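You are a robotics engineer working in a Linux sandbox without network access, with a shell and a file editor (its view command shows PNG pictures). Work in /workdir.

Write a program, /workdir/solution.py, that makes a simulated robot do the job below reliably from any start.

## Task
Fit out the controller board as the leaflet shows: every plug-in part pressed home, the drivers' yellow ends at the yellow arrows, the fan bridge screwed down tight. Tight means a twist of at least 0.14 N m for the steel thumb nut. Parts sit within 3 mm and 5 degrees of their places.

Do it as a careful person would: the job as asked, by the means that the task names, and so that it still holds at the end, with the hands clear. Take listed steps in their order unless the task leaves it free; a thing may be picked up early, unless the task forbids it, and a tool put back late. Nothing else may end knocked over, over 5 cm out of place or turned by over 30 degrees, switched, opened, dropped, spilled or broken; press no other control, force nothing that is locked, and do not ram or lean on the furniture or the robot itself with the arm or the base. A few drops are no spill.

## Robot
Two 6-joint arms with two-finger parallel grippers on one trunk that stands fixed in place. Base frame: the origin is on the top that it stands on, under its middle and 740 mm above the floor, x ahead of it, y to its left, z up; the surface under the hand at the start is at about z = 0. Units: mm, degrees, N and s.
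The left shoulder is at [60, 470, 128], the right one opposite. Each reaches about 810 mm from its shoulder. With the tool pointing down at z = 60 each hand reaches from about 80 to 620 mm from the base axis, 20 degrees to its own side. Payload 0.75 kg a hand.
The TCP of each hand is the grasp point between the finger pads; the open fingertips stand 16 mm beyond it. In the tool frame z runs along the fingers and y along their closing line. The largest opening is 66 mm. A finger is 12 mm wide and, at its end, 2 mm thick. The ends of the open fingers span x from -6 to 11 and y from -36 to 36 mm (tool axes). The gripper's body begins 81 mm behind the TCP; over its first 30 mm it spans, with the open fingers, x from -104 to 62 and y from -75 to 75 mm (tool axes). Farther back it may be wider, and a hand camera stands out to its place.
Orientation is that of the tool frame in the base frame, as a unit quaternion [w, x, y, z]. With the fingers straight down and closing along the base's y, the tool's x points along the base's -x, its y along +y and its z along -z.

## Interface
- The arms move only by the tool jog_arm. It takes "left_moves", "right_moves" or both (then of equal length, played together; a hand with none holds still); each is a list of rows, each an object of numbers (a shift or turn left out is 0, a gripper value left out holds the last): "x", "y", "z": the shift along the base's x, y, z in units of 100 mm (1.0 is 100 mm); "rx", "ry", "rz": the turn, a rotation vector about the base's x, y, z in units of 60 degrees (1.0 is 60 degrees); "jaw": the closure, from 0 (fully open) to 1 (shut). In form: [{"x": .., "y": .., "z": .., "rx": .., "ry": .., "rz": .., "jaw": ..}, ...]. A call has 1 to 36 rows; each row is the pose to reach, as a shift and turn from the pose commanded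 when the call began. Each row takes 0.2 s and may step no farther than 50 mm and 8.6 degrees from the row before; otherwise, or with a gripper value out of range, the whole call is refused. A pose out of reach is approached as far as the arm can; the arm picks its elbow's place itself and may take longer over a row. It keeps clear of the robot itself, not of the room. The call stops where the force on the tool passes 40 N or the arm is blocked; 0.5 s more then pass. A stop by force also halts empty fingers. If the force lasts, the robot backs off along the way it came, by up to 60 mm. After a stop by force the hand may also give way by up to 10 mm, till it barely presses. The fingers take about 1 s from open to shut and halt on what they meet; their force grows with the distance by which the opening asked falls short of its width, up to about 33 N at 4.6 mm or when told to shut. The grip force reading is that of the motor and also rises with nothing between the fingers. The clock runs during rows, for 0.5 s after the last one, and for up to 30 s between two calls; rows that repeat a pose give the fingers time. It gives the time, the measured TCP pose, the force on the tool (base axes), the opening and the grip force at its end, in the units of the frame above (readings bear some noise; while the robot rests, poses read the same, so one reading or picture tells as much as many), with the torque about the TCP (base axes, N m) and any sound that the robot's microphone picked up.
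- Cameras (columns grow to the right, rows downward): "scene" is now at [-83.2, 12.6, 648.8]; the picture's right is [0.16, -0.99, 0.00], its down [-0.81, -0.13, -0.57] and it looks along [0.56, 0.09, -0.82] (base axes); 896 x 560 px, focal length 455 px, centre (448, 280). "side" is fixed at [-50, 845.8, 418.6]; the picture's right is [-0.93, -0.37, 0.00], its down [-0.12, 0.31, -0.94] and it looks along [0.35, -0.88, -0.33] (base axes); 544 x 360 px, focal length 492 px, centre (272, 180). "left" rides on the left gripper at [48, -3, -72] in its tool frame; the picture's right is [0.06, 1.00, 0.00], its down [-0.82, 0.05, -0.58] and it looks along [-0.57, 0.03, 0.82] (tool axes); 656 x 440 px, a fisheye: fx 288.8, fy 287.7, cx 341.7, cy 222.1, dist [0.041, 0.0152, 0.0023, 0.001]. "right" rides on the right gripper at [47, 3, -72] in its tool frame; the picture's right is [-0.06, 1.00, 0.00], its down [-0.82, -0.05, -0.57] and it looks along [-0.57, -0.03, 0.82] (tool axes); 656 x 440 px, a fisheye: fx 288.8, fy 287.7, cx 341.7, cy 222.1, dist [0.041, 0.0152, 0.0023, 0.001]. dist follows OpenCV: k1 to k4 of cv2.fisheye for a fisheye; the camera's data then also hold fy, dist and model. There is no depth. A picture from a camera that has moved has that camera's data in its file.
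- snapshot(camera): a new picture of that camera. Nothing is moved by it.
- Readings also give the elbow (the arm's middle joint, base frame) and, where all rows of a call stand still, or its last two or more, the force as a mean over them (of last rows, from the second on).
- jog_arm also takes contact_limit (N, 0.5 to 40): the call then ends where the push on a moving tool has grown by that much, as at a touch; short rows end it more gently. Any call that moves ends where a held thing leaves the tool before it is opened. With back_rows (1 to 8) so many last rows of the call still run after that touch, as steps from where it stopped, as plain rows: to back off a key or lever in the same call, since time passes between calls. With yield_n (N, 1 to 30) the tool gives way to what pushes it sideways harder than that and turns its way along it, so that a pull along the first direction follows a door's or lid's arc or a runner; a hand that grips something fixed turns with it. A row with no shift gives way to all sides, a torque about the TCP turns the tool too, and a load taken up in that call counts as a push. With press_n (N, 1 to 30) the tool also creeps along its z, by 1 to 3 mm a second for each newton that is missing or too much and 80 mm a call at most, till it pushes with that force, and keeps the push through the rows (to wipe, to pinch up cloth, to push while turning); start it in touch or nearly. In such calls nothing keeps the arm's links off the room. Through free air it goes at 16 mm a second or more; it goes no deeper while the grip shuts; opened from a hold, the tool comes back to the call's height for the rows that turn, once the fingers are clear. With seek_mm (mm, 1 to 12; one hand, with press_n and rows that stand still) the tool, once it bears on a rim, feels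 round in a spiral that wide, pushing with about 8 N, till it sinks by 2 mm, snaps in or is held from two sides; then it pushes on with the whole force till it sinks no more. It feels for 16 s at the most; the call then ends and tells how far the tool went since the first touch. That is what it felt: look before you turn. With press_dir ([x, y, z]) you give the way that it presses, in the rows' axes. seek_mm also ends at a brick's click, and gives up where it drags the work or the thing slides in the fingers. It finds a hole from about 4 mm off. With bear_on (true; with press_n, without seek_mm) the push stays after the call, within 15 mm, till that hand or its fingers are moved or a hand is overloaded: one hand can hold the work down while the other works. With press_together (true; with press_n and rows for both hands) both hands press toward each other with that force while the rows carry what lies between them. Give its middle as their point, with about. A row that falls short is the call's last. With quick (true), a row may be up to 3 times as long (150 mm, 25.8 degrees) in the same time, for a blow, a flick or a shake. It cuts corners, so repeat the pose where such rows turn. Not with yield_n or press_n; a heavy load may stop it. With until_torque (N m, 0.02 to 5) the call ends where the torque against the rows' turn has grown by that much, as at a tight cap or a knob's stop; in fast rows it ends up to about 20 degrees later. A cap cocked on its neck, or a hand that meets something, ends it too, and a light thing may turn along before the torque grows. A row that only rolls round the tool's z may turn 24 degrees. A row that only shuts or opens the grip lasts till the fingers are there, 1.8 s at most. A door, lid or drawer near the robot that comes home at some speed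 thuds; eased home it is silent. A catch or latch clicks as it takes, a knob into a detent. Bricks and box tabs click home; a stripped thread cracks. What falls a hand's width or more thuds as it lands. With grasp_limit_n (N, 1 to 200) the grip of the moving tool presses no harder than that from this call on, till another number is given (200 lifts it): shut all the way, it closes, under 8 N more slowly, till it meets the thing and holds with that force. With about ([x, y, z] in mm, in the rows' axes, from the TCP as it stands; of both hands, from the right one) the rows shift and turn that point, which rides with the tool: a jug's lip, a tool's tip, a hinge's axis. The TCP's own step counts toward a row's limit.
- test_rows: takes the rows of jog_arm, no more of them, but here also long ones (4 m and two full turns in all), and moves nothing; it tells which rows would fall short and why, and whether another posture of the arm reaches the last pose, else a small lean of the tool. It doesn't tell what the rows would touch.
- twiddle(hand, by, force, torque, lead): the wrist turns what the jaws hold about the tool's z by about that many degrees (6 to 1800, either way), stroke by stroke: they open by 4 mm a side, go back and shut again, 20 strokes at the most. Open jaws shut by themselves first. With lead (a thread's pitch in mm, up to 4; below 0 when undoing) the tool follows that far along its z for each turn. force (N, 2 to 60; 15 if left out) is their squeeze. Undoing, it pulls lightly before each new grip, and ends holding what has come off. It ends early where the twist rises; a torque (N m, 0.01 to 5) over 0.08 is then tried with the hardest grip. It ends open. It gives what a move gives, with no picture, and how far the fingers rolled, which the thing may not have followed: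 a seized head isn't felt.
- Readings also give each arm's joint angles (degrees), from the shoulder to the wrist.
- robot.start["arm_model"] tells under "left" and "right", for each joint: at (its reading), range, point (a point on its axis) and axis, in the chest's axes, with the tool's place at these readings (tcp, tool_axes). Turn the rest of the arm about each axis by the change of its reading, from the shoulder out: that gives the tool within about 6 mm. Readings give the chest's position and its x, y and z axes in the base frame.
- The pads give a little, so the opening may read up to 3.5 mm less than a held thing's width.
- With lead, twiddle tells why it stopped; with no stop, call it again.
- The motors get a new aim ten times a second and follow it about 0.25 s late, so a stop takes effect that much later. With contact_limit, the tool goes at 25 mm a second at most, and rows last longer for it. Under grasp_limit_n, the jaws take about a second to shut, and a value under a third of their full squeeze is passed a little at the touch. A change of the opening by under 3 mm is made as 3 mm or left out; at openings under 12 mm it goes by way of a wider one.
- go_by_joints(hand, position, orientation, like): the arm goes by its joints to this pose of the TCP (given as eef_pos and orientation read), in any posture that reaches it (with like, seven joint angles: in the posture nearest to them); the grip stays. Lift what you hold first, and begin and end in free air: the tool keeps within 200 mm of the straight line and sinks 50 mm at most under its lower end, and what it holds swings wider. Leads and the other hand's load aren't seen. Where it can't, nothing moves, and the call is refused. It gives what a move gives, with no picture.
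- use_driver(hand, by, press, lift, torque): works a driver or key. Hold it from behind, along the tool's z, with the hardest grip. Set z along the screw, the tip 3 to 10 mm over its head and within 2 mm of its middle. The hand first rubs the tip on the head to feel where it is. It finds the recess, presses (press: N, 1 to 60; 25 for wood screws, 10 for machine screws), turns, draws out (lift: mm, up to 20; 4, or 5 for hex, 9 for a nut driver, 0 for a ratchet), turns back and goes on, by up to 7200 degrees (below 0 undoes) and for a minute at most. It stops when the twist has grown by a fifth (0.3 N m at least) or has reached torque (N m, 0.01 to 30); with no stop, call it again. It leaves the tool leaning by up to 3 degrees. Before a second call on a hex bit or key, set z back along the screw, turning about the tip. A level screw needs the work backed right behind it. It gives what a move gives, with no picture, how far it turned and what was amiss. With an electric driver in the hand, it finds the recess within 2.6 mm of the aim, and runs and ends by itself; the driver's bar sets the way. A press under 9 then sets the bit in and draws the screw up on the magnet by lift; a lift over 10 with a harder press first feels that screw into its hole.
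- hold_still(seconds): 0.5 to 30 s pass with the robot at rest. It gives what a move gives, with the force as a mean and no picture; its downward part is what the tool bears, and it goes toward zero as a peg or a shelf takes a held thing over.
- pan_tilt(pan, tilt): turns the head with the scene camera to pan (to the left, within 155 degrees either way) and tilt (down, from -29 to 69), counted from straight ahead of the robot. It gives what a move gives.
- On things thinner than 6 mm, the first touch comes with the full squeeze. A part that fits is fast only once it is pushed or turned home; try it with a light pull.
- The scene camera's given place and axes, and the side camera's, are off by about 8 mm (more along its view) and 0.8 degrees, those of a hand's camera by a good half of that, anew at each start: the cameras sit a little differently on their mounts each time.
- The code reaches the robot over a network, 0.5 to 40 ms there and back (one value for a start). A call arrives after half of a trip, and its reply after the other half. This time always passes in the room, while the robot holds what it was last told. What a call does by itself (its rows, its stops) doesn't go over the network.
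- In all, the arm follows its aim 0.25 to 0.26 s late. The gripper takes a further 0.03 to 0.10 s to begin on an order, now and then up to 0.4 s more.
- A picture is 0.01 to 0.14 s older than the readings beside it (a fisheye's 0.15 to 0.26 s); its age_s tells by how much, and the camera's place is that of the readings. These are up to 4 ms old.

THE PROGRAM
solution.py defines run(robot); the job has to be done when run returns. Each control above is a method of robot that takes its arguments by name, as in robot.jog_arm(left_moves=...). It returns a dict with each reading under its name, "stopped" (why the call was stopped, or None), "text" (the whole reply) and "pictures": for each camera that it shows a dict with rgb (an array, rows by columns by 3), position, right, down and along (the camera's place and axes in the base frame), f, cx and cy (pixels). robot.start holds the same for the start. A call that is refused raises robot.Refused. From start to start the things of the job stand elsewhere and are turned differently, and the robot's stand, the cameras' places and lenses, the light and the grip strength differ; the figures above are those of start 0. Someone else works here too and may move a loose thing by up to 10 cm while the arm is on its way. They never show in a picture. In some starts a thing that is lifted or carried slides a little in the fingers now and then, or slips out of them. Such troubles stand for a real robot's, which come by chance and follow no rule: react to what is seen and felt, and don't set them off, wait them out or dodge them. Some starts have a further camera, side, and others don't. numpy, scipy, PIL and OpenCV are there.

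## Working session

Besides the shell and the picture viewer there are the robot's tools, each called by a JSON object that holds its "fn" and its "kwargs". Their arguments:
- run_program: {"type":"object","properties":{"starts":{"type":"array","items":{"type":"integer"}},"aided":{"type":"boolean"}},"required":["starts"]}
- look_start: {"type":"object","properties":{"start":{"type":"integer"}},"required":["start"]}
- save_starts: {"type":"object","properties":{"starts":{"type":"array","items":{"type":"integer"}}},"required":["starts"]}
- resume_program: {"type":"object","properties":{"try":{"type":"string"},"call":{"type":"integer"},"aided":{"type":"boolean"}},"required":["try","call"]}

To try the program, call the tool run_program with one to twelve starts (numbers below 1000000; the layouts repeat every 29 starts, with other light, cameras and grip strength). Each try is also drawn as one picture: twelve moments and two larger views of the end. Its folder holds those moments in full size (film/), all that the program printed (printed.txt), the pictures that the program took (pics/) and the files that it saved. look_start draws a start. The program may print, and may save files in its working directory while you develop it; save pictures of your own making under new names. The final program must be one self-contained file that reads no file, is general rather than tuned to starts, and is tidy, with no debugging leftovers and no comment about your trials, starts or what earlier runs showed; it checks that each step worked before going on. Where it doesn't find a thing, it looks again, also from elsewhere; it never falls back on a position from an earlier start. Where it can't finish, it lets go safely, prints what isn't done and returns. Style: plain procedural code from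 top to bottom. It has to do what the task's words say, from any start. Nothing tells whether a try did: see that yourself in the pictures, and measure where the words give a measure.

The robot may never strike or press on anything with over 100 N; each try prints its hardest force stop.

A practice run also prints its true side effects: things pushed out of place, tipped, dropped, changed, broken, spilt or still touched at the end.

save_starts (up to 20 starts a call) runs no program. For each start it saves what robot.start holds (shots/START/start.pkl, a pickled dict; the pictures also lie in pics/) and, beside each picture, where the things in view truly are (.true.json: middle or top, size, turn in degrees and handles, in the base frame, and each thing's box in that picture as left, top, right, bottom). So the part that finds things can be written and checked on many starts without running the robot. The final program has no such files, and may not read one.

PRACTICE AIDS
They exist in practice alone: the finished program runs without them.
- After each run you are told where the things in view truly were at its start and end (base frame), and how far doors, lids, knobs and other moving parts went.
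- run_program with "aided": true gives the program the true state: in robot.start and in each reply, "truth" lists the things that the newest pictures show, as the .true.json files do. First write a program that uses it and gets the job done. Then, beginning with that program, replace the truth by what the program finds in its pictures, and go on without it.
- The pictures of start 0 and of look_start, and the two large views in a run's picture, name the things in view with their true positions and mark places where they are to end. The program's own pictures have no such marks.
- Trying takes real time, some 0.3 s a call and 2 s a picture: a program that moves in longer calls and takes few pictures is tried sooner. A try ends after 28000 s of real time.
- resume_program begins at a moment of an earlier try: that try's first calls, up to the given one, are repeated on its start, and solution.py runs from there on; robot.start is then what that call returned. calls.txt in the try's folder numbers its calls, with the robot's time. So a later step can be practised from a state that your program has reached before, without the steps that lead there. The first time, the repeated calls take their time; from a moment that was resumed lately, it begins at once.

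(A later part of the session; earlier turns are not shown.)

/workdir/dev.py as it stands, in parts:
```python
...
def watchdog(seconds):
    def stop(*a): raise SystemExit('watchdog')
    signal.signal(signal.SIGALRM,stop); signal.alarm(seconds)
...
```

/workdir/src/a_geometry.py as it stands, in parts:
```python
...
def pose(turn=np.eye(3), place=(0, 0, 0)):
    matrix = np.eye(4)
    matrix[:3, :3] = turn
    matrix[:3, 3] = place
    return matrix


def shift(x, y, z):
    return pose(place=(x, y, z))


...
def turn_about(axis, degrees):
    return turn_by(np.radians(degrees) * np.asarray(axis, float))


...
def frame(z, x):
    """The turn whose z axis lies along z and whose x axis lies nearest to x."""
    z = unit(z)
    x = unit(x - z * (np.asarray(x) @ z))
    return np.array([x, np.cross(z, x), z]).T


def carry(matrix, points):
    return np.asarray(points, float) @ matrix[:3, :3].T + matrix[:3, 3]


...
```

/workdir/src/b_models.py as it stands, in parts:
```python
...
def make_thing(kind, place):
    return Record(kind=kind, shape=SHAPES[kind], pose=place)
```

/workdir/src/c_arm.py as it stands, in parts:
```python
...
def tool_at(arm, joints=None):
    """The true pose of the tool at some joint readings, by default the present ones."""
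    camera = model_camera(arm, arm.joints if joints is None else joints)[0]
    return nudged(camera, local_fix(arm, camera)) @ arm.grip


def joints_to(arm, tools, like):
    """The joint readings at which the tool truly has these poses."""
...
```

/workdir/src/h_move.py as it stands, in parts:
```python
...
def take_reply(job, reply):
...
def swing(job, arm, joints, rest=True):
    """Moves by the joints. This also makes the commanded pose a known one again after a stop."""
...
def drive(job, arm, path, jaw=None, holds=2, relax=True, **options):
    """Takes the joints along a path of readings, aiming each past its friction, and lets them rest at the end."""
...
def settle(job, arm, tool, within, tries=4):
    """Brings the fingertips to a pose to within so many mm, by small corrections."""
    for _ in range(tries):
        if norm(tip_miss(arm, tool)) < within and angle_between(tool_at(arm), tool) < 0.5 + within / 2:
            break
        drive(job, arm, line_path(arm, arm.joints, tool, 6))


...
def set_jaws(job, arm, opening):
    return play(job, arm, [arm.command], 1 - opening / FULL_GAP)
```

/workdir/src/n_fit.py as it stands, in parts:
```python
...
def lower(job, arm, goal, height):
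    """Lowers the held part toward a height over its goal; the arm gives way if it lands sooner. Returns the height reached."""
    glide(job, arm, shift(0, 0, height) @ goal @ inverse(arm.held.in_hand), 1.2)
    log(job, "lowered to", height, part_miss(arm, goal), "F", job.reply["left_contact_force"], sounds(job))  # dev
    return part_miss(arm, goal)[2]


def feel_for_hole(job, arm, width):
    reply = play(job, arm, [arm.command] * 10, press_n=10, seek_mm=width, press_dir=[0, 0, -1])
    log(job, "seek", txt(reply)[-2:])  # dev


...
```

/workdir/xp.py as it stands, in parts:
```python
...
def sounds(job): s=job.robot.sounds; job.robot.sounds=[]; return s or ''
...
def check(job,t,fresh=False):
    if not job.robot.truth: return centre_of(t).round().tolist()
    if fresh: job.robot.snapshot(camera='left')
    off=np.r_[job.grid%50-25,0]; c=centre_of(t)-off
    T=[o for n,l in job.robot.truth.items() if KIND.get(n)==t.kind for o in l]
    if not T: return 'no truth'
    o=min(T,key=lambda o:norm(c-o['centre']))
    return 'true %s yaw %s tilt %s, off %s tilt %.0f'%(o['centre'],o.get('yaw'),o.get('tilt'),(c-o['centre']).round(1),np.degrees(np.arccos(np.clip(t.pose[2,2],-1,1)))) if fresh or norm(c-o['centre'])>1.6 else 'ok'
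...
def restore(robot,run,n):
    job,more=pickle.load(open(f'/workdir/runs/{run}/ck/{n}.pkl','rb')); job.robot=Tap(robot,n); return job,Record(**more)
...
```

```bash
cd /workdir; cat > solution.py <<'EOF'
import sys; sys.path.insert(0,'/workdir')
from xp import *
def spin(job, arm, axis, degrees, sink, **options):
    first=tool_at(arm); path=[arm.joints]; count=int(abs(degrees)/7.5)+1
    for k in range(1,count+1):
        tool=shift(*axis)@pose(turn_about(-Z,degrees*k/count),(0,0,-sink*k/count))@shift(*-axis)@first
        path.append(joints_to(arm,tool,path[-1]))
    return drive(job,arm,path[1:],holds=0,**options)
def run(robot):
    watchdog(900)
    job,m=restore(robot,'022_start2',146); arm=job.arms['left']; goal=m.goal
    print('limits',arm.limits.tolist(),'joints',arm.joints,'in hand',arm.held.in_hand[:3,3])
    if lower(job,arm,goal,9)>11: feel_for_hole(job,arm,3)
    lower(job,arm,goal,6); lower(job,arm,goal,2.5)
    axis=goal[:3,3]
    def say(tag,r): print(tag,'t %.0f'%r['t'],r['stopped'],'tcp',(carry(tool_at(arm),(0,0,16.3))-axis).round(1),'q6 %.0f'%arm.joints[5],'gap',arm.gap,'F',r['left_contact_force'],'T',r['left_torque'],check(job,make_thing('nut',goal),True),sounds(job),flush=True)
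    say('down',job.reply)
    for k in range(9):
        turn=arm.joints[5]+150
        say('turn %.0f'%turn,spin(job,arm,axis,turn,turn/360*0.8+0.5*(k==0),until_torque=0.08))
        set_jaws(job,arm,28)
        tool=shift(*axis)@pose(turn_about(Z,150-arm.joints[5]))@pose(frame(-Z,tool_at(arm)[:3,0]*[1,1,0]),(0,0,6+16.3))
        q=arm.joints.copy(); q[5]=150
        q=joints_to(arm,tool,q)
        swing(job,arm,q); settle(job,arm,tool,0.5,2)
        say('back',job.reply)
        say('shut',set_jaws(job,arm,0))
EOF
```

```text
(no output)
```

{"fn": "resume_program", "kwargs": {"try": "022_start2", "call": 146, "aided": true}}

```text
start 2: the program ran to its end; ended at 390 s after 103 calls; force stops 0; side effects: ctl nut is still touched; picture: runs/024_start2/film.png
truly, at the start (base frame, mm): fan bridge middle [421.0, 161.0, 23.0], turned -90.0 degrees; stepper driver middle [240.0, 371.0, 18.0], turned -91.0 degrees; stepper driver middle [239.0, 319.0, 18.0], turned -91.0 degrees; stepper driver middle [290.0, 370.0, 18.0], turned -91.0 degrees; stepper driver middle [333.0, 351.0, 10.0], turned -1.0 degrees; red fuse middle [120.0, 204.0, 3.0], turned 81.0 degrees; blue fuse middle [362.0, 110.0, 3.0], turned 84.0 degrees; grey relay middle [445.0, 7.0, 8.0], turned 161.0 degrees; memory stick middle [208.0, -58.0, 28.0], turned -77.0 degrees; green terminal plug middle [337.0, 19.0, 6.0], turned -109.0 degrees; orange terminal plug middle [183.0, -29.0, 12.0], turned 147.0 degrees; black terminal plug middle [333.0, 59.0, 5.0], turned 140.0 degrees; steel thumb nut middle [361.0, 253.0, 7.0], turned 51.0 degrees; steel thumb nut middle [403.0, 301.0, 7.0], turned 65.0 degrees; driver holder middle [240.0, 345.0, 6.0], turned -91.0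 degrees; black thumb nut middle [280.0, 630.0, 94.0], turned -90.0 degrees
truly, at the end (base frame, mm): fan bridge middle [322.0, 171.0, 59.0], turned -90.0 degrees; stepper driver middle [240.0, 371.0, 18.0], turned -91.0 degrees; stepper driver middle [239.0, 319.0, 18.0], turned -91.0 degrees; stepper driver middle [290.0, 370.0, 18.0], turned -91.0 degrees; stepper driver middle [333.0, 351.0, 10.0], turned -1.0 degrees; red fuse middle [120.0, 204.0, 3.0], turned 81.0 degrees; blue fuse middle [362.0, 110.0, 3.0], turned 84.0 degrees; grey relay middle [445.0, 7.0, 8.0], turned 161.0 degrees; memory stick middle [208.0, -58.0, 28.0], turned -77.0 degrees; green terminal plug middle [337.0, 19.0, 6.0], turned -109.0 degrees; orange terminal plug middle [183.0, -29.0, 12.0], turned 147.0 degrees; black terminal plug middle [333.0, 59.0, 5.0], turned 140.0 degrees; steel thumb nut middle [361.0, 253.0, 7.0], turned 51.0 degrees; steel thumb nut middle [321.0, 90.0, 61.0], turned -52.0 degrees; bridge rest middle [421.0, 161.0, 6.0], turned -90.0 degrees; plug holder middle [224.0, -28.0, 8.0], turned -77.0 degrees
 -0.5] T [0.01, 0.04, -0.02] true [321.0, 90.0, 62.0] yaw 104.0 tilt 0, off [-0.3 -0.2 -1.7] tilt 0 
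shut t 318 None tcp [-1.  -0.9  6.6] q6 150 gap 18.0 F [0.2, -2.6, -0.1] T [0.08, 0.03, 0.0] true [321.0, 90.0, 62.0] yaw 108.0 tilt 0, off [-0.3 -0.2 -1.7] tilt 0 
turn 300 t 331 None tcp [ 0.4 -1.5  6.3] q6 -150 gap 17.6 F [1.0, -1.4, -0.7] T [0.18, 0.06, 0.01] true [321.0, 90.0, 62.0] yaw 174.0 tilt 0, off [-0.3 -0.2 -1.7] tilt 0 
back t 340 None tcp [ 0.6 -1.1  6.5] q6 150 gap 27.6 F [2.1, -2.2, -0.4] T [-0.03, 0.02, -0.01] true [321.0, 90.0, 62.0] yaw 174.0 tilt 0, off [-0.3 -0.2 -1.7] tilt 0 
shut t 341 None tcp [-0.4 -1.8  6.5] q6 150 gap 18.2 F [1.2, -0.7, 0.6] T [0.05, 0.15, 0.0] true [321.0, 90.0, 62.0] yaw 175.0 tilt 0, off [-0.3 -0.2 -1.7] tilt 0 
turn 300 t 351 None tcp [ 1.7 -2.   5.9] q6 -150 gap 17.6 F [1.6, -2.8, 0.4] T [-0.05, 0.15, 0.03] true [321.0, 90.0, 61.0] yaw -131.0 tilt 0, off [-0.3 -0.2 -0.7] tilt 0 
back t 360 None tcp [-0.2 -0.2  6.8] q6 150 gap 27.6 F [1.6, -2.4, 1.0] T [0.1, 0.14, 0.03] true [321.0, 90.0, 61.0] yaw -131.0 tilt 0, off [-0.3 -0.2 -0.7] tilt 0 
shut t 361 None tcp [-0.9 -0.5  6.7] q6 150 gap 18.8 F [-0.6, -0.5, -0.9] T [-0.01, 0.12, -0.01] true [321.0, 90.0, 61.0] yaw -129.0 tilt 0, off [-0.3 -0.2 -0.7] tilt 0 
turn 300 t 373 stopped in row 5 (left hand): the torque grew by the amount asked; the commanded pose is now the measured one tcp [-0.2 -1.1  6.4] q6 -149 gap 17.6 F [-0.1, -0.8, 0.4] T [0.31, -0.04, -0.08] true [321.0, 90.0, 61.0] yaw -47.0 tilt 0, off [-0.3 -0.2 -0.7] tilt 0 
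back t 383 None tcp [-0.5 -0.2  6.3] q6 150 gap 28.4 F [-0.3, 0.3, -0.9] T [-0.15, -0.06, 0.0] true [321.0, 90.0, 61.0] yaw -47.0 tilt 0, off [-0.3 -0.2 -0.7] tilt 0 
shut t 384 None tcp [-0.9  0.   6.3] q6 150 gap 18.6 F [0.9, 0.1, -0.4] T [-0.04, 0.03, 0.01] true [321.0, 90.0, 61.0] yaw -47.0 tilt 0, off [-0.3 -0.2 -0.7] tilt 0 
turn 300 t 385 stopped in row 2 (left hand): the torque grew by the amount asked; the commanded pose is now the measured one tcp [-0.9  0.   6.3] q6 149 gap 18.4 F [-0.3, -0.4, -0.4] T [0.09, -0.03, -0.1] true [321.0, 90.0, 61.0] yaw -52.0 tilt 0, off [-0.3 -0.2 -0.7] tilt 0 
back t 389 None tcp [-0.1  0.3  5.9] q6 150 gap 28.4 F [-3.0, 2.7, -1.3] T [-0.14, -0.05, 0.01] true [321.0, 90.0, 61.0] yaw -52.0 tilt 0, off [-0.3 -0.2 -0.7] tilt 0 
shut t 390 None tcp [-1.   0.3  5.9] q6 150 gap 18.4 F [-2.0, 2.5, 0.4] T [-0.16, -0.03, -0.01] true [321.0, 90.0, 61.0] yaw -52.0 tilt 0, off [-0.3 -0.2 -0.7] tilt 0
```

```bash
cd /workdir; head -16 runs/024_start2/printed.txt | cut -c1-260; tail -30 runs/024_start2/calls.txt | cut -c1-200; ls runs/024_start2
```

```text
limits [[-174.9875158501946, 175.0124841498054], [-182.806210956503, -8.806210956503008], [-9.195712306231556, 166.80428769376846], [-175.02970756775662, 174.97029243224338], [-104.98145949813741, 126.01854050186259], [-174.90892289333775, 175.09107710666225]]
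down t 225 None tcp [-0.1 -1.8  9.9] q6 -49 gap 17.6 F [2.0, -3.8, -1.1] T [-0.07, -0.13, 0.05] true [321.0, 90.0, 66.0] yaw -37.0 tilt 0, off [-0.3 -0.2 -5.7] tilt 0 
turn 101 t 229 None tcp [-1.2 -1.1  9.6] q6 -151 gap 17.6 F [-0.2, -0.2, -9.2] T [-0.25, -0.12, 0.03] true [321.0, 90.0, 65.0] yaw -138.0 tilt 0, off [-0.3 -0.2 -4.7] tilt 0 
back t 238 None tcp [ 1.  -0.2  6.8] q6 151 gap 27.6 F [0.3, -0.8, -0.3] T [-0.04, -0.01, 0.01] true [321.0, 90.0, 65.0] yaw -138.0 tilt 0, off [-0.3 -0.2 -4.7] tilt 0 
shut t 239 None tcp [-0.6 -0.7  6.9] q6 150 gap 18.6 F [0.8, -3.1, 0.1] T [0.07, 0.01, 0.02] true [321.0, 90.0, 65.0] yaw -136.0 tilt 0, off [-0.3 -0.2 -4.7] tilt 0 
turn 300 t 249 None tcp [-0.5 -1.3  6.2] q6 -150 gap 18.6 F [0.0, 0.1, -0.1] T [-0.19, 0.0, 0.07] true [321.0, 90.0, 64.0] yaw -77.0 tilt 0, off [-0.3 -0.2 -3.7] tilt 0 
back t 258 None tcp [-1.3  0.1  5.9] q6 150 gap 27.6 F [-1.1, 3.0, -1.2] T [-0.09, -0.11, -0.03] true [321.0, 90.0, 64.0] yaw -77.0 tilt 0, off [-0.3 -0.2 -3.7] tilt 0 
shut t 259 None tcp [-1.   0.3  6. ] q6 150 gap 18.6 F [-1.6, 3.5, 0.3] T [-0.14, -0.02, 0.02] true [321.0, 90.0, 64.0] yaw -76.0 tilt 0, off [-0.3 -0.2 -3.7] tilt 0 
turn 300 t 269 None tcp [-1.1 -0.8  5.4] q6 -150 gap 18.4 F [1.8, -1.8, -0.8] T [0.18, 0.06, 0.04] true [321.0, 90.0, 64.0] yaw -14.0 tilt 0, off [-0.3 -0.2 -3.7] tilt 0 
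back t 278 None tcp [-1.   0.2  6.3] q6 150 gap 28.4 F [-0.4, 1.1, -0.3] T [0.05, 0.01, 0.03] true [321.0, 90.0, 64.0] yaw -14.0 tilt 0, off [-0.3 -0.2 -3.7] tilt 0 
shut t 278 None tcp [-0.8  0.3  6.4] q6 150 gap 17.6 F [-2.4, 2.8, 0.0] T [-0.1, -0.06, 0.0] true [321.0, 90.0, 64.0] yaw -15.0 tilt 0, off [-0.3 -0.2 -3.7] tilt 0 
turn 300 t 288 None tcp [-1.2 -0.8  5.9] q6 -150 gap 17.6 F [-1.1, 1.4, -0.6] T [0.0, -0.03, 0.06] true [321.0, 90.0, 63.0] yaw 44.0 tilt 0, off [-0.3 -0.2 -2.7] tilt 0 
back t 296 None tcp [0.1 0.2 5.6] q6 150 gap 27.6 F [-0.3, 1.0, -1.9] T [-0.16, -0.03, 0.04] true [321.0, 90.0, 63.0] yaw 44.0 tilt 0, off [-0.3 -0.2 -2.7] tilt 0 
shut t 297 None tcp [-0.9  0.3  5.6] q6 151 gap 18.6 F [0.4, -1.4, 0.5] T [0.14, 0.07, 0.0] true [321.0, 90.0, 63.0] yaw 44.0 tilt 0, off [-0.3 -0.2 -2.7] tilt 0 
turn 301 t 308 None tcp [-0.9 -0.9  5.2] q6 -150 gap 18.6 F [0.7, -1.6, 0.0] T [-0.01, -0.06, 0.04] true [321.0, 90.0, 62.0] yaw 104.0 tilt 0, off [-0.3 -0.2 -1.7] tilt 0 
back t 317 None tcp [0.3 0.3 6.7] q6 150 gap 27.6 F [0.7, -0.2, -0.5] T [0.01, 0.04, -0.02] true [321.0, 90.0, 62.0] yaw 104.0 tilt 0, off [-0.3 -0.2 -1.7] tilt 0 
220 352.0 s jog_arm
221 356.6 s go_by_joints
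222 357.3 s jog_arm
223 358.6 s jog_arm
224 359.9 s jog_arm
225 359.9 s snapshot
226 360.9 s jog_arm
227 360.9 s snapshot
228 371.4 s jog_arm
229 373.4 s jog_arm
230 374.2 s go_by_joints
231 374.2 s snapshot
232 375.1 s jog_arm
233 379.6 s go_by_joints
234 380.4 s jog_arm
235 381.7 s jog_arm
236 383.0 s jog_arm
237 383.0 s snapshot
238 384.0 s jog_arm
239 384.0 s snapshot
240 384.9 s jog_arm
241 385.6 s go_by_joints
242 385.6 s snapshot
243 386.5 s jog_arm
244 387.3 s go_by_joints
245 388.0 s jog_arm
246 389.3 s jog_arm
247 389.3 s snapshot
248 390.3 s jog_arm
249 390.3 s snapshot
calls.txt
film
film.png
log.txt
pics
printed.txt
solution.py
```

```bash
cd /workdir; cat > solution.py <<'EOF'
import sys; sys.path.insert(0,'/workdir')
from xp import *
def spin(job, arm, axis, degrees, sink, step=7.5, **options):
    first=tool_at(arm); path=[arm.joints]; count=int(abs(degrees)/step)+1
    for k in range(1,count+1):
        tool=shift(*axis)@pose(turn_about(-Z,degrees*k/count),(0,0,-sink*k/count))@shift(*-axis)@first
        path.append(joints_to(arm,tool,path[-1]))
    return drive(job,arm,path[1:],holds=0,**options)
def run(robot):
    watchdog(900)
    job,m=restore(robot,'022_start2',146); arm=job.arms['left']; goal=m.goal
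    take_reply(job,job.robot.hold_still(seconds=0.5)); swing(job,arm,arm.joints,rest=False)
    axis=goal[:3,3]
    def say(tag,r): print(tag,'t %.0f'%r['t'],str(r['stopped'])[:70],'tcp',(carry(tool_at(arm),(0,0,16.3))-axis).round(1),'q6 %.1f'%arm.joints[5],'gap',arm.gap,'T',r['left_torque'],check(job,make_thing('nut',goal),True)[:38],sounds(job),r.get('fingers rolled'),r.get('strokes'),flush=True)
    say('down',job.reply)
    for T in (0.1,0.15,0.2,0.2,0.25):
        say('turn %.2f'%T,spin(job,arm,axis,40,0,1.5,until_torque=T))
    r=take_reply(job,job.robot.twiddle(hand='left',by=90,force=30,lead=0.8,torque=0.2)); say('twiddle',r); print(r['text'][-400:])
    swing(job,arm,arm.joints,rest=False)
    tool=pose(frame(-Z,tool_at(arm)[:3,0]*[1,1,0]),axis+(0,0,6+16.3)); settle(job,arm,tool,0.5); say('shut',set_jaws(job,arm,0))
    for T in (0.2,0.3,0.4,0.5,0.7):
        say('turn %.2f'%T,spin(job,arm,axis,40,0,1.5,until_torque=T))
    for T in (0.1,0.2,0.3,0.5):
        say('unturn %.2f'%T,spin(job,arm,axis,-20,0,1.5,until_torque=T))
EOF
```

```text
(no output)
```

{"fn": "resume_program", "kwargs": {"try": "024_start2", "call": 249, "aided": true}}

```text
start 2: the program ran to its end; ended at 455 s after 48 calls; force stops 0; side effects: none; picture: runs/025_start2/film.png
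truly, at the start (base frame, mm): fan bridge middle [421.0, 161.0, 23.0], turned -90.0 degrees; stepper driver middle [240.0, 371.0, 18.0], turned -91.0 degrees; stepper driver middle [239.0, 319.0, 18.0], turned -91.0 degrees; stepper driver middle [290.0, 370.0, 18.0], turned -91.0 degrees; stepper driver middle [333.0, 351.0, 10.0], turned -1.0 degrees; red fuse middle [120.0, 204.0, 3.0], turned 81.0 degrees; blue fuse middle [362.0, 110.0, 3.0], turned 84.0 degrees; grey relay middle [445.0, 7.0, 8.0], turned 161.0 degrees; memory stick middle [208.0, -58.0, 28.0], turned -77.0 degrees; green terminal plug middle [337.0, 19.0, 6.0], turned -109.0 degrees; orange terminal plug middle [183.0, -29.0, 12.0], turned 147.0 degrees; black terminal plug middle [333.0, 59.0, 5.0], turned 140.0 degrees; steel thumb nut middle [361.0, 253.0, 7.0], turned 51.0 degrees; steel thumb nut middle [403.0, 301.0, 7.0], turned 65.0 degrees; driver holder middle [240.0, 345.0, 6.0], turned -91.0 degrees; black thumb nut middle [280.0, 630.0, 94.0], turned -90.0 degrees
truly, at the end (base frame, mm): fan bridge middle [322.0, 171.0, 59.0], turned -90.0 degrees; stepper driver middle [240.0, 371.0, 18.0], turned -91.0 degrees; stepper driver middle [239.0, 319.0, 18.0], turned -91.0 degrees; stepper driver middle [290.0, 370.0, 18.0], turned -91.0 degrees; stepper driver middle [333.0, 351.0, 10.0], turned -1.0 degrees; red fuse middle [120.0, 204.0, 3.0], turned 81.0 degrees; blue fuse middle [362.0, 110.0, 3.0], turned 84.0 degrees; grey relay middle [445.0, 7.0, 8.0], turned 161.0 degrees; memory stick middle [208.0, -58.0, 28.0], turned -77.0 degrees; green terminal plug middle [337.0, 19.0, 6.0], turned -109.0 degrees; orange terminal plug middle [183.0, -29.0, 12.0], turned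 147.0 degrees; black terminal plug middle [333.0, 59.0, 5.0], turned 140.0 degrees; steel thumb nut middle [361.0, 253.0, 7.0], turned 51.0 degrees; steel thumb nut middle [321.0, 90.0, 61.0], turned -66.0 degrees; bridge rest middle [421.0, 161.0, 6.0], turned -90.0 degrees; plug holder middle [224.0, -28.0, 8.0], turned -77.0 degrees
e
turn 0.20 t 398 stopped in row 3 (left hand): the torque grew by the amount asked; the tcp [-0.8  0.1  6. ] q6 148.9 gap 18.4 T [0.09, 0.15, -0.05] true [321.0, 90.0, 61.0] yaw -55.0 til  None None
turn 0.25 t 400 stopped in row 3 (left hand): the torque grew by the amount asked; the tcp [-0.7  0.2  6. ] q6 148.9 gap 18.2 T [0.12, 0.12, 0.0] true [321.0, 90.0, 61.0] yaw -56.0 til  None None
twiddle t 412 the twist at the wrist rose to the torque asked for tcp [-0.5  0.2  5.9] q6 148.7 gap 29.6 T [0.06, 0.08, -0.04] true [321.0, 90.0, 61.0] yaw -64.0 til  0.0 2
]
right_torque: [0.01, 0.03, 0.01]
right_finger_gap: 66.0
right_gripper_force: 0.1
right_joint angles: [15.0, -10.2, 0.0, 96.1, -0.2, 93.1, 14.8]
right_elbow: [65.1, -469.0, 434.0]
chest position: [0.1, -0.2, 128.0]
chest axes: [[1.0, 0.0, 0.0], [0.0, 1.0, 0.0], [0.0, 0.0, 1.0]]
head pan, tilt: [22.0, 58.0]
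fingers rolled: 0.0
strokes: 2
stopped: the twist at the wrist rose to the torque asked for
shut t 419 None tcp [-0.9  0.3  6.4] q6 148.4 gap 17.6 T [-0.21, 0.05, -0.02] true [321.0, 90.0, 61.0] yaw -64.0 til  None None
turn 0.20 t 420 stopped in row 3 (left hand): the torque grew by the amount asked; the tcp [-0.8  0.3  6.4] q6 147.6 gap 17.6 T [0.11, 0.12, -0.11] true [321.0, 90.0, 61.0] yaw -64.0 til  None None
turn 0.30 t 422 stopped in row 4 (left hand): the torque grew by the amount asked; the tcp [-0.7  0.2  6.5] q6 146.2 gap 17.6 T [0.1, 0.1, -0.08] true [321.0, 90.0, 61.0] yaw -64.0 til  None None
turn 0.40 t 431 None tcp [-4.  -4.3  6.9] q6 107.2 gap 17.2 T [-0.07, -0.09, 0.19] true [321.0, 90.0, 61.0] yaw -66.0 til  None None
turn 0.50 t 434 stopped in row 7 (left hand): the held thing left the tool; the comman tcp [-12.7  -6.    8. ] q6 97.9 gap 0.0 T [0.14, 0.08, -0.02] true [321.0, 90.0, 61.0] yaw -66.0 til  None None
turn 0.70 t 440 None tcp [-12.9   3.6   7.7] q6 57.7 gap 0.0 T [0.1, 0.09, 0.02] true [321.0, 90.0, 61.0] yaw -66.0 til  None None
unturn 0.10 t 444 None tcp [-13.7  -1.4   8.7] q6 77.9 gap 0.0 T [0.04, 0.05, 0.02] true [321.0, 90.0, 61.0] yaw -66.0 til  None None
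unturn 0.20 t 448 None tcp [-13.   -6.4   9.3] q6 98.0 gap 0.0 T [-0.08, -0.14, 0.02] true [321.0, 90.0, 61.0] yaw -66.0 til  None None
unturn 0.30 t 451 None tcp [-11.2 -11.1  10.3] q6 118.0 gap 0.0 T [-0.04, -0.03, 0.01] true [321.0, 90.0, 61.0] yaw -66.0 til  None None
unturn 0.50 t 455 None tcp [ -7.1 -13.2  11.1] q6 137.7 gap 0.0 T [-0.08, -0.11, -0.02] true [321.0, 90.0, 61.0] yaw -66.0 til  None None
```

```bash
cd /workdir; cat runs/025_start2/printed.txt | cut -c1-260; cat src/e_edges.py src/f_search.py
```

```text
down t 392 None tcp [-0.8  0.3  6. ] q6 150.3 gap 18.4 T [0.1, 0.15, -0.01] true [321.0, 90.0, 61.0] yaw -52.0 til  None None
turn 0.10 t 393 stopped in row 3 (left hand): the torque grew by the amount asked; the tcp [-0.7  0.2  6. ] q6 150.1 gap 18.4 T [0.09, 0.16, -0.07] true [321.0, 90.0, 61.0] yaw -53.0 til  None None
turn 0.15 t 395 stopped in row 3 (left hand): the torque grew by the amount asked; the tcp [-0.8  0.2  6. ] q6 149.5 gap 18.4 T [0.13, 0.14, -0.07] true [321.0, 90.0, 61.0] yaw -54.0 til  None None
turn 0.20 t 397 stopped in row 3 (left hand): the torque grew by the amount asked; the tcp [-0.8  0.1  6. ] q6 149.1 gap 18.4 T [0.09, 0.15, -0.04] true [321.0, 90.0, 61.0] yaw -55.0 til  None None
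turn 0.20 t 398 stopped in row 3 (left hand): the torque grew by the amount asked; the tcp [-0.8  0.1  6. ] q6 148.9 gap 18.4 T [0.09, 0.15, -0.05] true [321.0, 90.0, 61.0] yaw -55.0 til  None None
turn 0.25 t 400 stopped in row 3 (left hand): the torque grew by the amount asked; the tcp [-0.7  0.2  6. ] q6 148.9 gap 18.2 T [0.12, 0.12, 0.0] true [321.0, 90.0, 61.0] yaw -56.0 til  None None
twiddle t 412 the twist at the wrist rose to the torque asked for tcp [-0.5  0.2  5.9] q6 148.7 gap 29.6 T [0.06, 0.08, -0.04] true [321.0, 90.0, 61.0] yaw -64.0 til  0.0 2
]
right_torque: [0.01, 0.03, 0.01]
right_finger_gap: 66.0
right_gripper_force: 0.1
right_joint angles: [15.0, -10.2, 0.0, 96.1, -0.2, 93.1, 14.8]
right_elbow: [65.1, -469.0, 434.0]
chest position: [0.1, -0.2, 128.0]
chest axes: [[1.0, 0.0, 0.0], [0.0, 1.0, 0.0], [0.0, 0.0, 1.0]]
head pan, tilt: [22.0, 58.0]
fingers rolled: 0.0
strokes: 2
stopped: the twist at the wrist rose to the torque asked for
shut t 419 None tcp [-0.9  0.3  6.4] q6 148.4 gap 17.6 T [-0.21, 0.05, -0.02] true [321.0, 90.0, 61.0] yaw -64.0 til  None None
turn 0.20 t 420 stopped in row 3 (left hand): the torque grew by the amount asked; the tcp [-0.8  0.3  6.4] q6 147.6 gap 17.6 T [0.11, 0.12, -0.11] true [321.0, 90.0, 61.0] yaw -64.0 til  None None
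turn 0.30 t 422 stopped in row 4 (left hand): the torque grew by the amount asked; the tcp [-0.7  0.2  6.5] q6 146.2 gap 17.6 T [0.1, 0.1, -0.08] true [321.0, 90.0, 61.0] yaw -64.0 til  None None
turn 0.40 t 431 None tcp [-4.  -4.3  6.9] q6 107.2 gap 17.2 T [-0.07, -0.09, 0.19] true [321.0, 90.0, 61.0] yaw -66.0 til  None None
turn 0.50 t 434 stopped in row 7 (left hand): the held thing left the tool; the comman tcp [-12.7  -6.    8. ] q6 97.9 gap 0.0 T [0.14, 0.08, -0.02] true [321.0, 90.0, 61.0] yaw -66.0 til  None None
turn 0.70 t 440 None tcp [-12.9   3.6   7.7] q6 57.7 gap 0.0 T [0.1, 0.09, 0.02] true [321.0, 90.0, 61.0] yaw -66.0 til  None None
unturn 0.10 t 444 None tcp [-13.7  -1.4   8.7] q6 77.9 gap 0.0 T [0.04, 0.05, 0.02] true [321.0, 90.0, 61.0] yaw -66.0 til  None None
unturn 0.20 t 448 None tcp [-13.   -6.4   9.3] q6 98.0 gap 0.0 T [-0.08, -0.14, 0.02] true [321.0, 90.0, 61.0] yaw -66.0 til  None None
unturn 0.30 t 451 None tcp [-11.2 -11.1  10.3] q6 118.0 gap 0.0 T [-0.04, -0.03, 0.01] true [321.0, 90.0, 61.0] yaw -66.0 til  None None
unturn 0.50 t 455 None tcp [ -7.1 -13.2  11.1] q6 137.7 gap 0.0 T [-0.08, -0.11, -0.02] true [321.0, 90.0, 61.0] yaw -66.0 til  None None


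# ---------------------------------------------------------------- matching the edges of shapes with pictures

PIXELS_PER_RADIAN = 290.0


def trace(things, eye, rays):
    """What unit rays from the eye meet first, the mat at the latest: range, thing (-1: mat), paint and normal."""
    hits = Record(ranges=np.minimum(eye[2] / np.maximum(-rays[:, 2], 1e-3), 2000), things=np.full(len(rays), -1),
                  paints=np.zeros(len(rays), int), normals=np.tile(Z, (len(rays), 1)))
    for index, thing in enumerate(things):
        turn, shape = thing.pose[:3, :3], thing.shape
        local_eye = (eye - thing.pose[:3, 3]) @ turn
        offset = turn @ (shape.middle - local_eye)
        along = rays @ offset
        near = np.nonzero(offset @ offset - along * np.abs(along) < shape.radius ** 2)[0]
        if len(near):
            ranges, solids, faces = cast(shape.seen, local_eye, rays[near] @ turn)
            first = ranges < hits.ranges[near] + 1.5 * (hits.things[near] < 0)
            near, solids, faces = near[first], solids[first], faces[first]
            hits.ranges[near], hits.things[near], hits.paints[near] = ranges[first], index, shape.paints[solids]
            hits.normals[near] = shape.seen.planes[solids, faces, :3] @ turn.T
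    return hits


def visible_edges(view, thing, others):
    """The edge samples of a thing that a view should show, and the change of tone expected across each."""
    eye, edges = view.pose[:3, 3], thing.shape.edges
    planes = thing.shape.seen.planes[edges.solids[:, None], edges.faces]
    facing = planes[..., :3] @ carry(inverse(thing.pose), eye) > planes[..., 3]
    points = carry(thing.pose, edges.points)
    inside = sample(view.valid, pixels_of(view, points)) > 0.99
    index = np.nonzero(inside & np.where(edges.rounded, facing.sum(1) == 1, facing.any(1)))[0]
    rays, tangents = points[index] - eye, edges.tangents[index] @ thing.pose[:3, :3].T
    ranges = norm(rays, axis=1)
    across = np.cross(rays / ranges[:, None], tangents)
    spans = norm(across, axis=1) * edges.lengths[index] * PIXELS_PER_RADIAN / ranges
    across = unit(across)
    side = across * ranges[:, None] * 0.9 / PIXELS_PER_RADIAN
    hits = trace([thing, *others, *view.fingers], eye, unit(np.r_[rays - side, rays + side]))
    own, paints = hits.things.reshape(2, -1) == 0, hits.paints.reshape(2, -1)
    normals, depths = hits.normals.reshape(2, -1, 3), hits.ranges.reshape(2, -1) - ranges
    slack = 0.3 + 1.2 * ranges / PIXELS_PER_RADIAN / np.maximum(0.2, np.abs(np.sum(normals * unit(rays), 2)))
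    tones = np.sqrt(PAINT_COLOURS[paints] * (0.75 + 0.25 * normals[..., 2:]))
    seen = (own & (np.abs(depths) < slack)).any(0) & (depths > -slack).all(0) & (spans > 0.7)
    seen &= (paints[0] != paints[1]) | (np.sum(normals[0] * normals[1], 1) < 0.85) | (depths.max(0) > 4)
    return Record(index=index[seen], points=edges.points[index[seen]], across=across[seen], spans=spans[seen],
                  changes=(tones[1] - tones[0])[seen] * ~SHINY[paints[:, seen]].any(0)[:, None],
                  paints=paints[:, seen], own=own[:, seen])


def edge_terms(view, place, edges, reach):
    """Looks for each edge up to reach pixels to both sides of where a thing at this place would show it.

    Returns how far off each was found, its weight, and how a nudge of the thing moves it."""
    eye, points = view.pose[:3, 3], carry(place, edges.points)
    sizes = norm(points - eye, axis=1, keepdims=True) / PIXELS_PER_RADIAN
    across = unit(edges.across - unit(points - eye) * np.sum(edges.across * unit(points - eye), 1, keepdims=True))
    middle = pixels_of(view, points)
    sideways = pixels_of(view, points + across * sizes) - middle
    lengthways = pixels_of(view, points + np.cross(across, unit(points - eye)) * sizes) - middle
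    lengthways *= np.minimum(edges.spans, 9)[:, None] / 3
    steps = np.arange(-np.ceil(2 * reach) - 3, np.ceil(2 * reach) + 4) / 2
    pixels = middle[:, None, None] + steps[:, None, None] * sideways[:, None, None] \
        + np.array([-1, 0, 1])[:, None] * lengthways[:, None, None]
    profile = sample(view.sharp, pixels).mean(2)
    slopes = (profile[:, 3:-1] + profile[:, 4:] - profile[:, 1:-3] - profile[:, :-4]) / 3
    to_tones = 0.5 / np.sqrt(profile[:, 3:-3] + 4)
    before, here, after = (norm(part * to_tones, axis=2) for part in (slopes[:, :-2], slopes[:, 1:-1], slopes[:, 2:]))
    agreement = np.einsum("nsk,nk->ns", slopes[:, 1:-1] * to_tones, unit(edges.changes)) / (here + 1e-6)
    sureness = np.clip(norm(edges.changes, axis=1, keepdims=True) / 2.5, 0, 1)
    offsets = steps[3:-3] + 0.25 * (before - after) / np.minimum(before + after - 2 * here, -1e-6)
    scores = ((here > before) & (here >= after)) * here ** 2 / (here ** 2 + view.grain ** 2) * here ** 0.25
    scores *= 1 - sureness * np.clip(0.55 - agreement, 0, 0.95)
    best = (scores * np.exp(-0.5 * (steps[3:-3] / (0.6 * reach)) ** 2)).argmax(1)
    rows = np.arange(len(best))
    weights = np.minimum(scores[rows, best], 1) * np.minimum(edges.spans, 6) / 6
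    moves = np.c_[across, np.cross(points - place[:3, 3], across)] / sizes
    return np.clip(offsets[rows, best], -reach, reach), weights, moves


def tapered(misses, width):
    return np.maximum(0, 1 - (misses / width) ** 2) ** 2


# ---------------------------------------------------------------- telling paints apart

LEVELS = 32


def paint_table():
    """For each paint, how likely each colour is under any shade and sheen; the last row is for unknown things."""
    random = np.random.default_rng(1)
    count, rows = 60000, []
    for (*colour, shade, gleam), shiny in zip(PAINTS.values(), SHINY):
        chances = random.random((3, count, 1))
        light = (np.array(colour) / 255) ** 2.2 * np.exp(random.normal(0, shade, (count, 1)))
        light *= np.exp(random.normal(0, 0.04 + 0.08 * np.ptp(colour) / max(colour) + 0.05 * shiny, (count, 3)))
        light *= np.where(chances[0] < 0.25 * shiny, 1.5 * (PAINT_COLOURS[0] / 255) ** 2.2, 1)
        light *= np.where(chances[1] < 0.15, random.uniform(0.1, 0.7, (count, 1)), 1)
        light += random.exponential(gleam, (count, 1)) * np.where(chances[2] < 0.15, 10, 1)
        counts = np.bincount(colour_cells(255 * light ** (1 / 2.2) + random.normal(0, 2.5, (count, 3))), minlength=LEVELS ** 3)
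        rows.append(gaussian_filter(counts.reshape((LEVELS,) * 3) / count, 0.6, mode="reflect").ravel() + 2e-7)
    unknown = gaussian_filter(np.mean(rows, 0).reshape((LEVELS,) * 3), 1.0, mode="reflect").ravel()
    return np.array([*rows, unknown], np.float32)


def colour_cells(colours):
    levels = (np.sqrt(np.clip(colours, 0, 244) / 245) * LEVELS).astype(int)
    return (levels[..., 0] * LEVELS + levels[..., 1]) * LEVELS + levels[..., 2]


PAINT_TABLE = paint_table()


def background_odds(cells, paints, error=1.5):
    """How likely each pixel's colour is if it shows what is known to be there, allowing for small errors of place."""
    odds = 0.1 * PAINT_TABLE[-1][cells]
    for paint in np.unique(paints):
        share = np.minimum(2 * blur((paints == paint).astype(np.float32), error), 1)
        odds += 0.9 * share * PAINT_TABLE[paint][cells]
    return odds


def paint_evidence(cells, background, paint):
    return np.log(np.clip(PAINT_TABLE[paint, cells] / background, 0.08, 12))


# ---------------------------------------------------------------- finding how a part lies

PATCH, PATCH_CELL, SAMPLES, BEARINGS = 128, 0.55, 72, 8
FLAT_TURNS = np.array([frame(up, np.roll(up, 1)).T for up in (X, -X, Y, -Y, Z, -Z)])
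# For each round of the search: poses kept, offspring of each, their shake (mm), their twist (radians) and the maps' softness.
STAGES = [(644, 4, 3.0, 0.05, 3), (200, 8, 2.2, 0.14, 3), (100, 12, 1.3, 0.12, 2),
          (50, 20, 0.9, 0.09, 2), (25, 30, 0.5, 0.06, 1), (14, 40, 0.3, 0.035, 1)]


def sphere_points(count):
    heights = 1 - (2 * np.arange(count) + 1) / count
    angles = np.arange(count) * np.pi * (3 - np.sqrt(5))
    return np.c_[np.sqrt(1 - heights ** 2)[:, None] * np.c_[np.cos(angles), np.sin(angles)], heights]


ASPECT_DIRECTIONS = sphere_points(260)


@functools.cache
def aspects(kind):
    """For each direction to look from: evenly spread points of the faces and of the edges that are seen."""
    shape, random, rows = SHAPES[kind], np.random.default_rng(2), []
    steps = np.linspace(-shape.radius, shape.radius, 44)
    flat = np.stack(np.meshgrid(steps, steps), -1).reshape(-1, 2)
    edges = shape.edges
    planes = shape.seen.planes[edges.solids[:, None], edges.faces]
    for direction in ASPECT_DIRECTIONS:
        eye = shape.middle + 150 * direction
        rays = unit(shape.middle + flat @ frame(direction, X + 0.3 * Y)[:, :2].T - eye)
        ranges, solids, _ = cast(shape.seen, eye, rays)
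        hit = np.nonzero(solids >= 0)[0]
        faces = hit[np.linspace(0, len(hit) - 1, SAMPLES).astype(int)]
        facing = (planes[..., :3] @ eye > planes[..., 3]).sum(1)
        clear = cast(shape.seen, eye, unit(edges.points - eye))[0] > norm(edges.points - eye, axis=1) - 0.5
        weights = edges.lengths * norm(np.cross(edges.tangents, direction), axis=1) * clear
        weights *= np.where(edges.rounded, facing == 1, facing > 0) * np.where(facing == 1, 1, 0.6) * shape.boldness
        chosen = np.searchsorted(np.cumsum(weights), (np.arange(SAMPLES) + random.random()) / SAMPLES * weights.sum())
        rows.append((eye + rays[faces] * ranges[faces, None], shape.paints[solids[faces]], len(hit) * (steps[1] - steps[0]) ** 2,
                     edges.points[chosen], edges.tangents[chosen], weights.sum()))
    faces, paints, areas, points, tangents, lengths = (np.array(column) for column in zip(*rows))
    return Record(points=(np.concatenate([faces, points], 1) - shape.middle).astype(np.float32), paints=paints,
                  areas=areas, tangents=tangents.astype(np.float32), lengths=lengths)


def make_patch(view, centre, known):
    """A view redrawn as seen straight toward centre, with what known things lead one to expect in it."""
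    eye = view.pose[:3, 3]
    depth = norm(centre - eye)
    axes = frame(centre - eye, view.pose[:3, 0])
    steps = (np.arange(PATCH) - (PATCH - 1) / 2) * PATCH_CELL
    rays = unit(np.stack([*np.meshgrid(steps, steps), np.full((PATCH, PATCH), depth)], -1)) @ axes.T
    pixels = pixels_of(view, eye + rays)
    colours = sample(view.smooth, pixels)
    hits = trace([*known, *view.fingers], eye, rays.reshape(-1, 3))
    paints = hits.paints.reshape(PATCH, PATCH)
    cells = colour_cells(colours)
    hidden = (paints == PAINT_NAMES.index("finger")) & (hits.ranges.reshape(PATCH, PATCH) < depth - 22)
    usable = cv2.erode(((sample(view.valid, pixels) > 0.99) & ~hidden).astype(np.uint8), np.ones((5, 5))).astype(np.float32)
    tones = blur(np.sqrt(colours + 4), 0.8)
    slopes = np.stack([cv2.Sobel(tones, cv2.CV_32F, *order, scale=1 / 8) for order in ((1, 0), (0, 1))], -1)
    angles = np.arange(BEARINGS) * np.pi / BEARINGS
    strengths = norm(slopes @ np.array([-np.sin(angles), np.cos(angles)], np.float32), axis=2)
    strengths = np.maximum(strengths - 0.6 * np.roll(strengths, BEARINGS // 2, 2), 0)
    lines = strengths ** 2 / (strengths ** 2 + (0.8 * view.grain) ** 2)
    expected = cv2.dilate((cv2.morphologyEx(hits.paints.reshape(PATCH, PATCH).astype(np.uint8), cv2.MORPH_GRADIENT, np.ones((3, 3))) > 0).astype(np.uint8), np.ones((3, 3)))
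    lines = (lines * (1 - 0.5 * expected[..., None]) - 0.25) * usable[..., None]
    return Record(view=view, eye=eye, axes=axes, depth=depth, rays=rays, cells=cells, usable=usable, lines=lines,
                  ranges=hits.ranges.reshape(PATCH, PATCH), background=background_odds(cells, paints), colours=colours)


def patch_maps(patch, kind, softness):
    """The evidence for each paint of a kind of part, and for edges of each bearing, blurred by softness."""
    paints = np.zeros((len(PAINTS), PATCH, PATCH), np.float32)
    for paint in np.unique(SHAPES[kind].paints):
        paints[paint] = blur(paint_evidence(patch.cells, patch.background, paint) * patch.usable, 0.5 * softness)
    spread = cv2.dilate(patch.lines, cv2.getStructuringElement(cv2.MORPH_ELLIPSE, (2 * int(softness) + 1,) * 2))
    return paints.ravel(), np.moveaxis(blur(spread, 0.6 * softness), 2, 0).ravel()


def quick_scores(kind, patches, maps, turns, middles):
    table, total = aspects(kind), 0
    for patch, (paints, lines) in zip(patches, maps):
        aspect = (np.einsum("hij,hi->hj", turns, patch.eye - middles) @ ASPECT_DIRECTIONS.T).argmax(1)
        into = (turns.transpose(0, 2, 1) @ patch.axes).astype(np.float32)
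        points = table.points[aspect] @ into + ((middles - patch.eye) @ patch.axes).astype(np.float32)[:, None]
        spots = points[..., :2] * (np.float32(patch.depth / PATCH_CELL) / points[..., 2:]) + np.float32(PATCH / 2)
        spots = np.clip(spots, 0, PATCH - 1).astype(np.int32)
        spots = spots[..., 1] * PATCH + spots[..., 0]
        seen = points[..., 2] < patch.ranges.ravel()[spots] + 4
        tangents = table.tangents[aspect] @ into[:, :, :2]
        bearings = np.rint(np.arctan2(tangents[..., 1], tangents[..., 0]) * (BEARINGS / np.pi)).astype(np.int32) % BEARINGS
        faces = paints[table.paints[aspect] * PATCH ** 2 + spots[:, :SAMPLES]] * seen[:, :SAMPLES]
        edges = lines[bearings * PATCH ** 2 + spots[:, SAMPLES:]] * seen[:, SAMPLES:]
        nearness = (patch.depth / points[:, 0, 2]) ** 2
        total = total + nearness * (faces.mean(1) * table.areas[aspect] + 4 * edges.mean(1) * table.lengths[aspect])
    return total / len(patches)


def lowest_points(kind, turns, middles):
    shape = SHAPES[kind]
    return (turns[:, 2] @ (shape.corners - shape.middle).T).min(1) + middles[:, 2]


def evolve(kind, patches, turns, middles, stages, freedom=np.eye(6)):
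    """Shakes poses ever more finely, as far as freedom lets them move, and keeps those that agree best with the patches."""
    random = np.random.default_rng(3)
    for keep, brood, shake, twist, softness in stages:
        maps = [patch_maps(patch, kind, softness) for patch in patches]
        steps = random.normal(size=(keep, brood, 6)) * np.repeat([shake, twist], 3) @ freedom
        steps[:, 0] = 0
        turns = Rotation.from_rotvec(steps[..., 3:].reshape(-1, 3)).as_matrix() @ np.repeat(turns[:keep], brood, 0)
        middles = (middles[:keep, None] + steps[..., :3]).reshape(-1, 3)
        middles[:, 2] -= np.minimum(lowest_points(kind, turns, middles), 0)
        scores = quick_scores(kind, patches, maps, turns, middles).reshape(keep, brood)
        best = np.arange(keep) * brood + scores.argmax(1)
        best = best[np.argsort(-scores.max(1))]
        turns, middles = turns[best], middles[best]
        repeats = np.tril(likeness(kind, turns, turns) > np.cos(1.5 * twist + 0.1), -1).any(1)
        order = np.argsort(repeats, kind="stable")
        turns, middles = turns[order], middles[order]
    return [pose(turn, middle - turn @ SHAPES[kind].middle) for turn, middle in zip(turns[:6], middles)]


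def likely_poses(kind, patches, centre):
    """The few poses of a part near centre that agree best with the patches, by a search over all its turns."""
    yaws = Rotation.from_rotvec(np.outer(np.arange(24) * np.pi / 12, Z)).as_matrix()
    turns = np.r_[(yaws[:, None] @ FLAT_TURNS).reshape(-1, 3, 3), Rotation.random(500, np.random.default_rng(4)).as_matrix()]
    return evolve(kind, patches, turns, np.tile(centre, (len(turns), 1)), STAGES)


def nearby_poses(kind, patches, guess, freedom=np.eye(6)):
    """The few poses near a guess that agree best with the patches."""
    turns, middles = np.tile(guess[:3, :3], (50, 1, 1)), np.tile(carry(guess, SHAPES[kind].middle), (50, 1))
    return evolve(kind, patches, turns, middles, [(50, 8, 2.5, 0.15, 2), *STAGES[3:]], freedom)[:3]


def likeness(kind, first, second):
    """The cosine of the angle between turns, where turns that a part's symmetry makes alike count as the same."""
    axes = np.einsum("aik,bik->abk", first, second)
    if kind == "nut":
        return axes[..., 2]
    sideways = axes[..., 0] + axes[..., 1]
    return (axes[..., 2] + (sideways if kind == "driver" else np.abs(sideways)) - 1) / 2


def refine(thing, views, known, reaches=(3, 2, 1.5, 1.2), prior=np.diag(np.repeat([3, 0.15], 3) ** -2.0), anchor=None):
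    """Moves a thing till its edges meet those in the views. Returns the share of its edges that were met."""
    first = thing.pose if anchor is None else anchor
    for number, reach in enumerate(reaches):
        if number % 2 == 0:
            seen = [visible_edges(view, thing, known) for view in views]
        matrix, pull = prior, prior @ step_between(thing.pose, first)
        met = total = 0
        for view, edges in zip(views, seen):
            if len(edges.index):
                misses, weights, moves = edge_terms(view, thing.pose, edges, reach)
                weights = weights * thing.shape.boldness[edges.index]
                met += np.sum(weights * tapered(misses, 1.5))
                total += np.sum(np.minimum(edges.spans, 6) / 6 * thing.shape.boldness[edges.index])
                weighted = moves.T * weights * tapered(misses, 1.2 * reach) / 0.5 ** 2
                matrix, pull = matrix + weighted @ moves, pull + weighted @ misses
        thing.pose = nudged(thing.pose, np.linalg.solve(matrix, pull))
    thing.certainty = matrix
    return FAINTNESS.get(thing.kind, 1) * met / max(total, 1)


def exact_score(thing, patches):
    """The evidence of the colours for a thing, in mm2 a view, from drawing it into the patches."""
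    total = 0
    for patch in patches:
        hits = trace([thing], patch.eye, patch.rays.reshape(-1, 3))
        own = (hits.things == 0) & (hits.ranges < patch.ranges.ravel() + 1)
        evidence = paint_evidence(patch.cells.ravel()[own], patch.background.ravel()[own], hits.paints[own])
        total += evidence @ patch.usable.ravel()[own] * PATCH_CELL ** 2
    return total / len(patches)


def judged(kind, places, views, known, patches, **options):
    """The best of some guesses at a part's pose, each refined. Its trust is above zero as far as it is really there."""
    found = []
    for place in places:
        thing = Record(kind=kind, shape=SHAPES[kind], pose=place)
        thing.met = refine(thing, views, known, **options)
        colour = exact_score(thing, patches)
        thing.score = colour / FAINTNESS.get(kind, 1) ** 2 + 900 * thing.met
        thing.trust = (thing.met - 0.25) * np.clip(colour / (2.5 * thing.shape.radius ** 2), 0.25, 1) * (1.5 if kind == "driver" else 1)
        found.append(thing)
    return max(found, key=lambda thing: thing.score)


def fit_part(kind, centre, views, known, guesses=None):
    """The part of this kind near centre as the views show it. Without guesses, all its turns are searched."""
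    patches = [make_patch(view, centre, known) for view in views]
    return judged(kind, guesses or likely_poses(kind, patches, centre), views, known, patches)
```

```bash
cd /workdir; ls runs | awk -F_ '{print $1}' | sort | uniq -c | awk '$1>3' ; for d in runs/01[0-8]_*; do echo $d $(stat -c '%y' $d/solution.py | cut -c12-19) $(ls -tr $d/pics/*.png 2>/dev/null | head -1 | xargs -r stat -c '%y' | cut -c12-19) $(stat -c '%y' $d/film.png | cut -c12-19) $(tail -1 $d/calls.txt); done | tail -24; for r in 022_start11 022_start2 022_start8 022_start3; do tail -1 runs/$r/log.txt | cut -c1-60; done; free -m; df -h /workdir | tail -1; du -sh runs; cat /sys/fs/cgroup/memory.max /sys/fs/cgroup/memory.peak 2>/dev/null
```

```text
      4 017
      8 018
      4 019
      4 022
runs/011_start16 15:55:52 00:00:00 00:00:00 46 72.9 s snapshot
runs/012_start16 15:57:28 00:00:00 00:00:00 135 210.6 s jog_arm
runs/013_start1 16:09:49 00:00:00 00:00:00 31 37.9 s snapshot
runs/013_start3 16:09:49 00:00:00 00:00:00 32 39.6 s snapshot
runs/014_start17 16:11:51 00:00:00 00:00:00 83 125.4 s jog_arm
runs/014_start2 16:11:44 00:00:00 00:00:00 82 122.0 s jog_arm
runs/015_start17 16:15:26 00:00:00
runs/015_start2 16:15:20 00:00:00
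runs/015_start7 16:15:25 00:00:00
runs/016_start17 00:07:29 00:00:00
runs/016_start2 00:07:22 00:00:00
runs/016_start7 00:07:29 00:00:00
runs/017_start0 08:28:55 00:00:00 00:00:00 55 49.4 s jog_arm
runs/017_start1 08:28:55 00:00:00 00:00:00 55 48.2 s jog_arm
runs/017_start2 08:28:54 00:00:00 00:00:00 55 48.0 s jog_arm
runs/017_start3 08:28:54 00:00:00 00:00:00 55 47.4 s jog_arm
runs/018_start10 08:34:06 00:00:00 00:00:00 55 48.3 s jog_arm
runs/018_start11 08:34:05 00:00:00 00:00:00 55 48.7 s jog_arm
runs/018_start4 08:33:48 00:00:00 00:00:00 28 22.8 s snapshot
runs/018_start5 08:33:51 00:00:00 00:00:00 55 49.8 s jog_arm
runs/018_start6 08:33:51 00:00:00 00:00:00 28 23.5 s snapshot
runs/018_start7 08:33:52 00:00:00 00:00:00 55 47.6 s jog_arm
runs/018_start8 08:34:06 00:00:00 00:00:00 55 48.7 s jog_arm
runs/018_start9 08:34:02 00:00:00 00:00:00 55 53.5 s jog_arm
1009/711/212 done False 
707/440/97 done True 
1017/744/189 done False 
1354/988/274 done False 
               total        used        free      shared  buff/cache   available
Mem:            3984         293        3723          13         182        3691
Swap:              0           0           0
/dev/vda        252G  3.4G   78G   5% /
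1.2G	runsstat: cannot statx 'runs/015_start17/film.png': No such file or directory
tail: cannot open 'runs/015_start17/calls.txt' for reading: No such file or directory
stat: cannot statx 'runs/015_start2/film.png': No such file or directory
tail: cannot open 'runs/015_start2/calls.txt' for reading: No such file or directory
stat: cannot statx 'runs/015_start7/film.png': No such file or directory
tail: cannot open 'runs/015_start7/calls.txt' for reading: No such file or directory
stat: cannot statx 'runs/016_start17/film.png': No such file or directory
tail: cannot open 'runs/016_start17/calls.txt' for reading: No such file or directory
stat: cannot statx 'runs/016_start2/film.png': No such file or directory
tail: cannot open 'runs/016_start2/calls.txt' for reading: No such file or directory
stat: cannot statx 'runs/016_start7/film.png': No such file or directory
tail: cannot open 'runs/016_start7/calls.txt' for reading: No such file or directory
```

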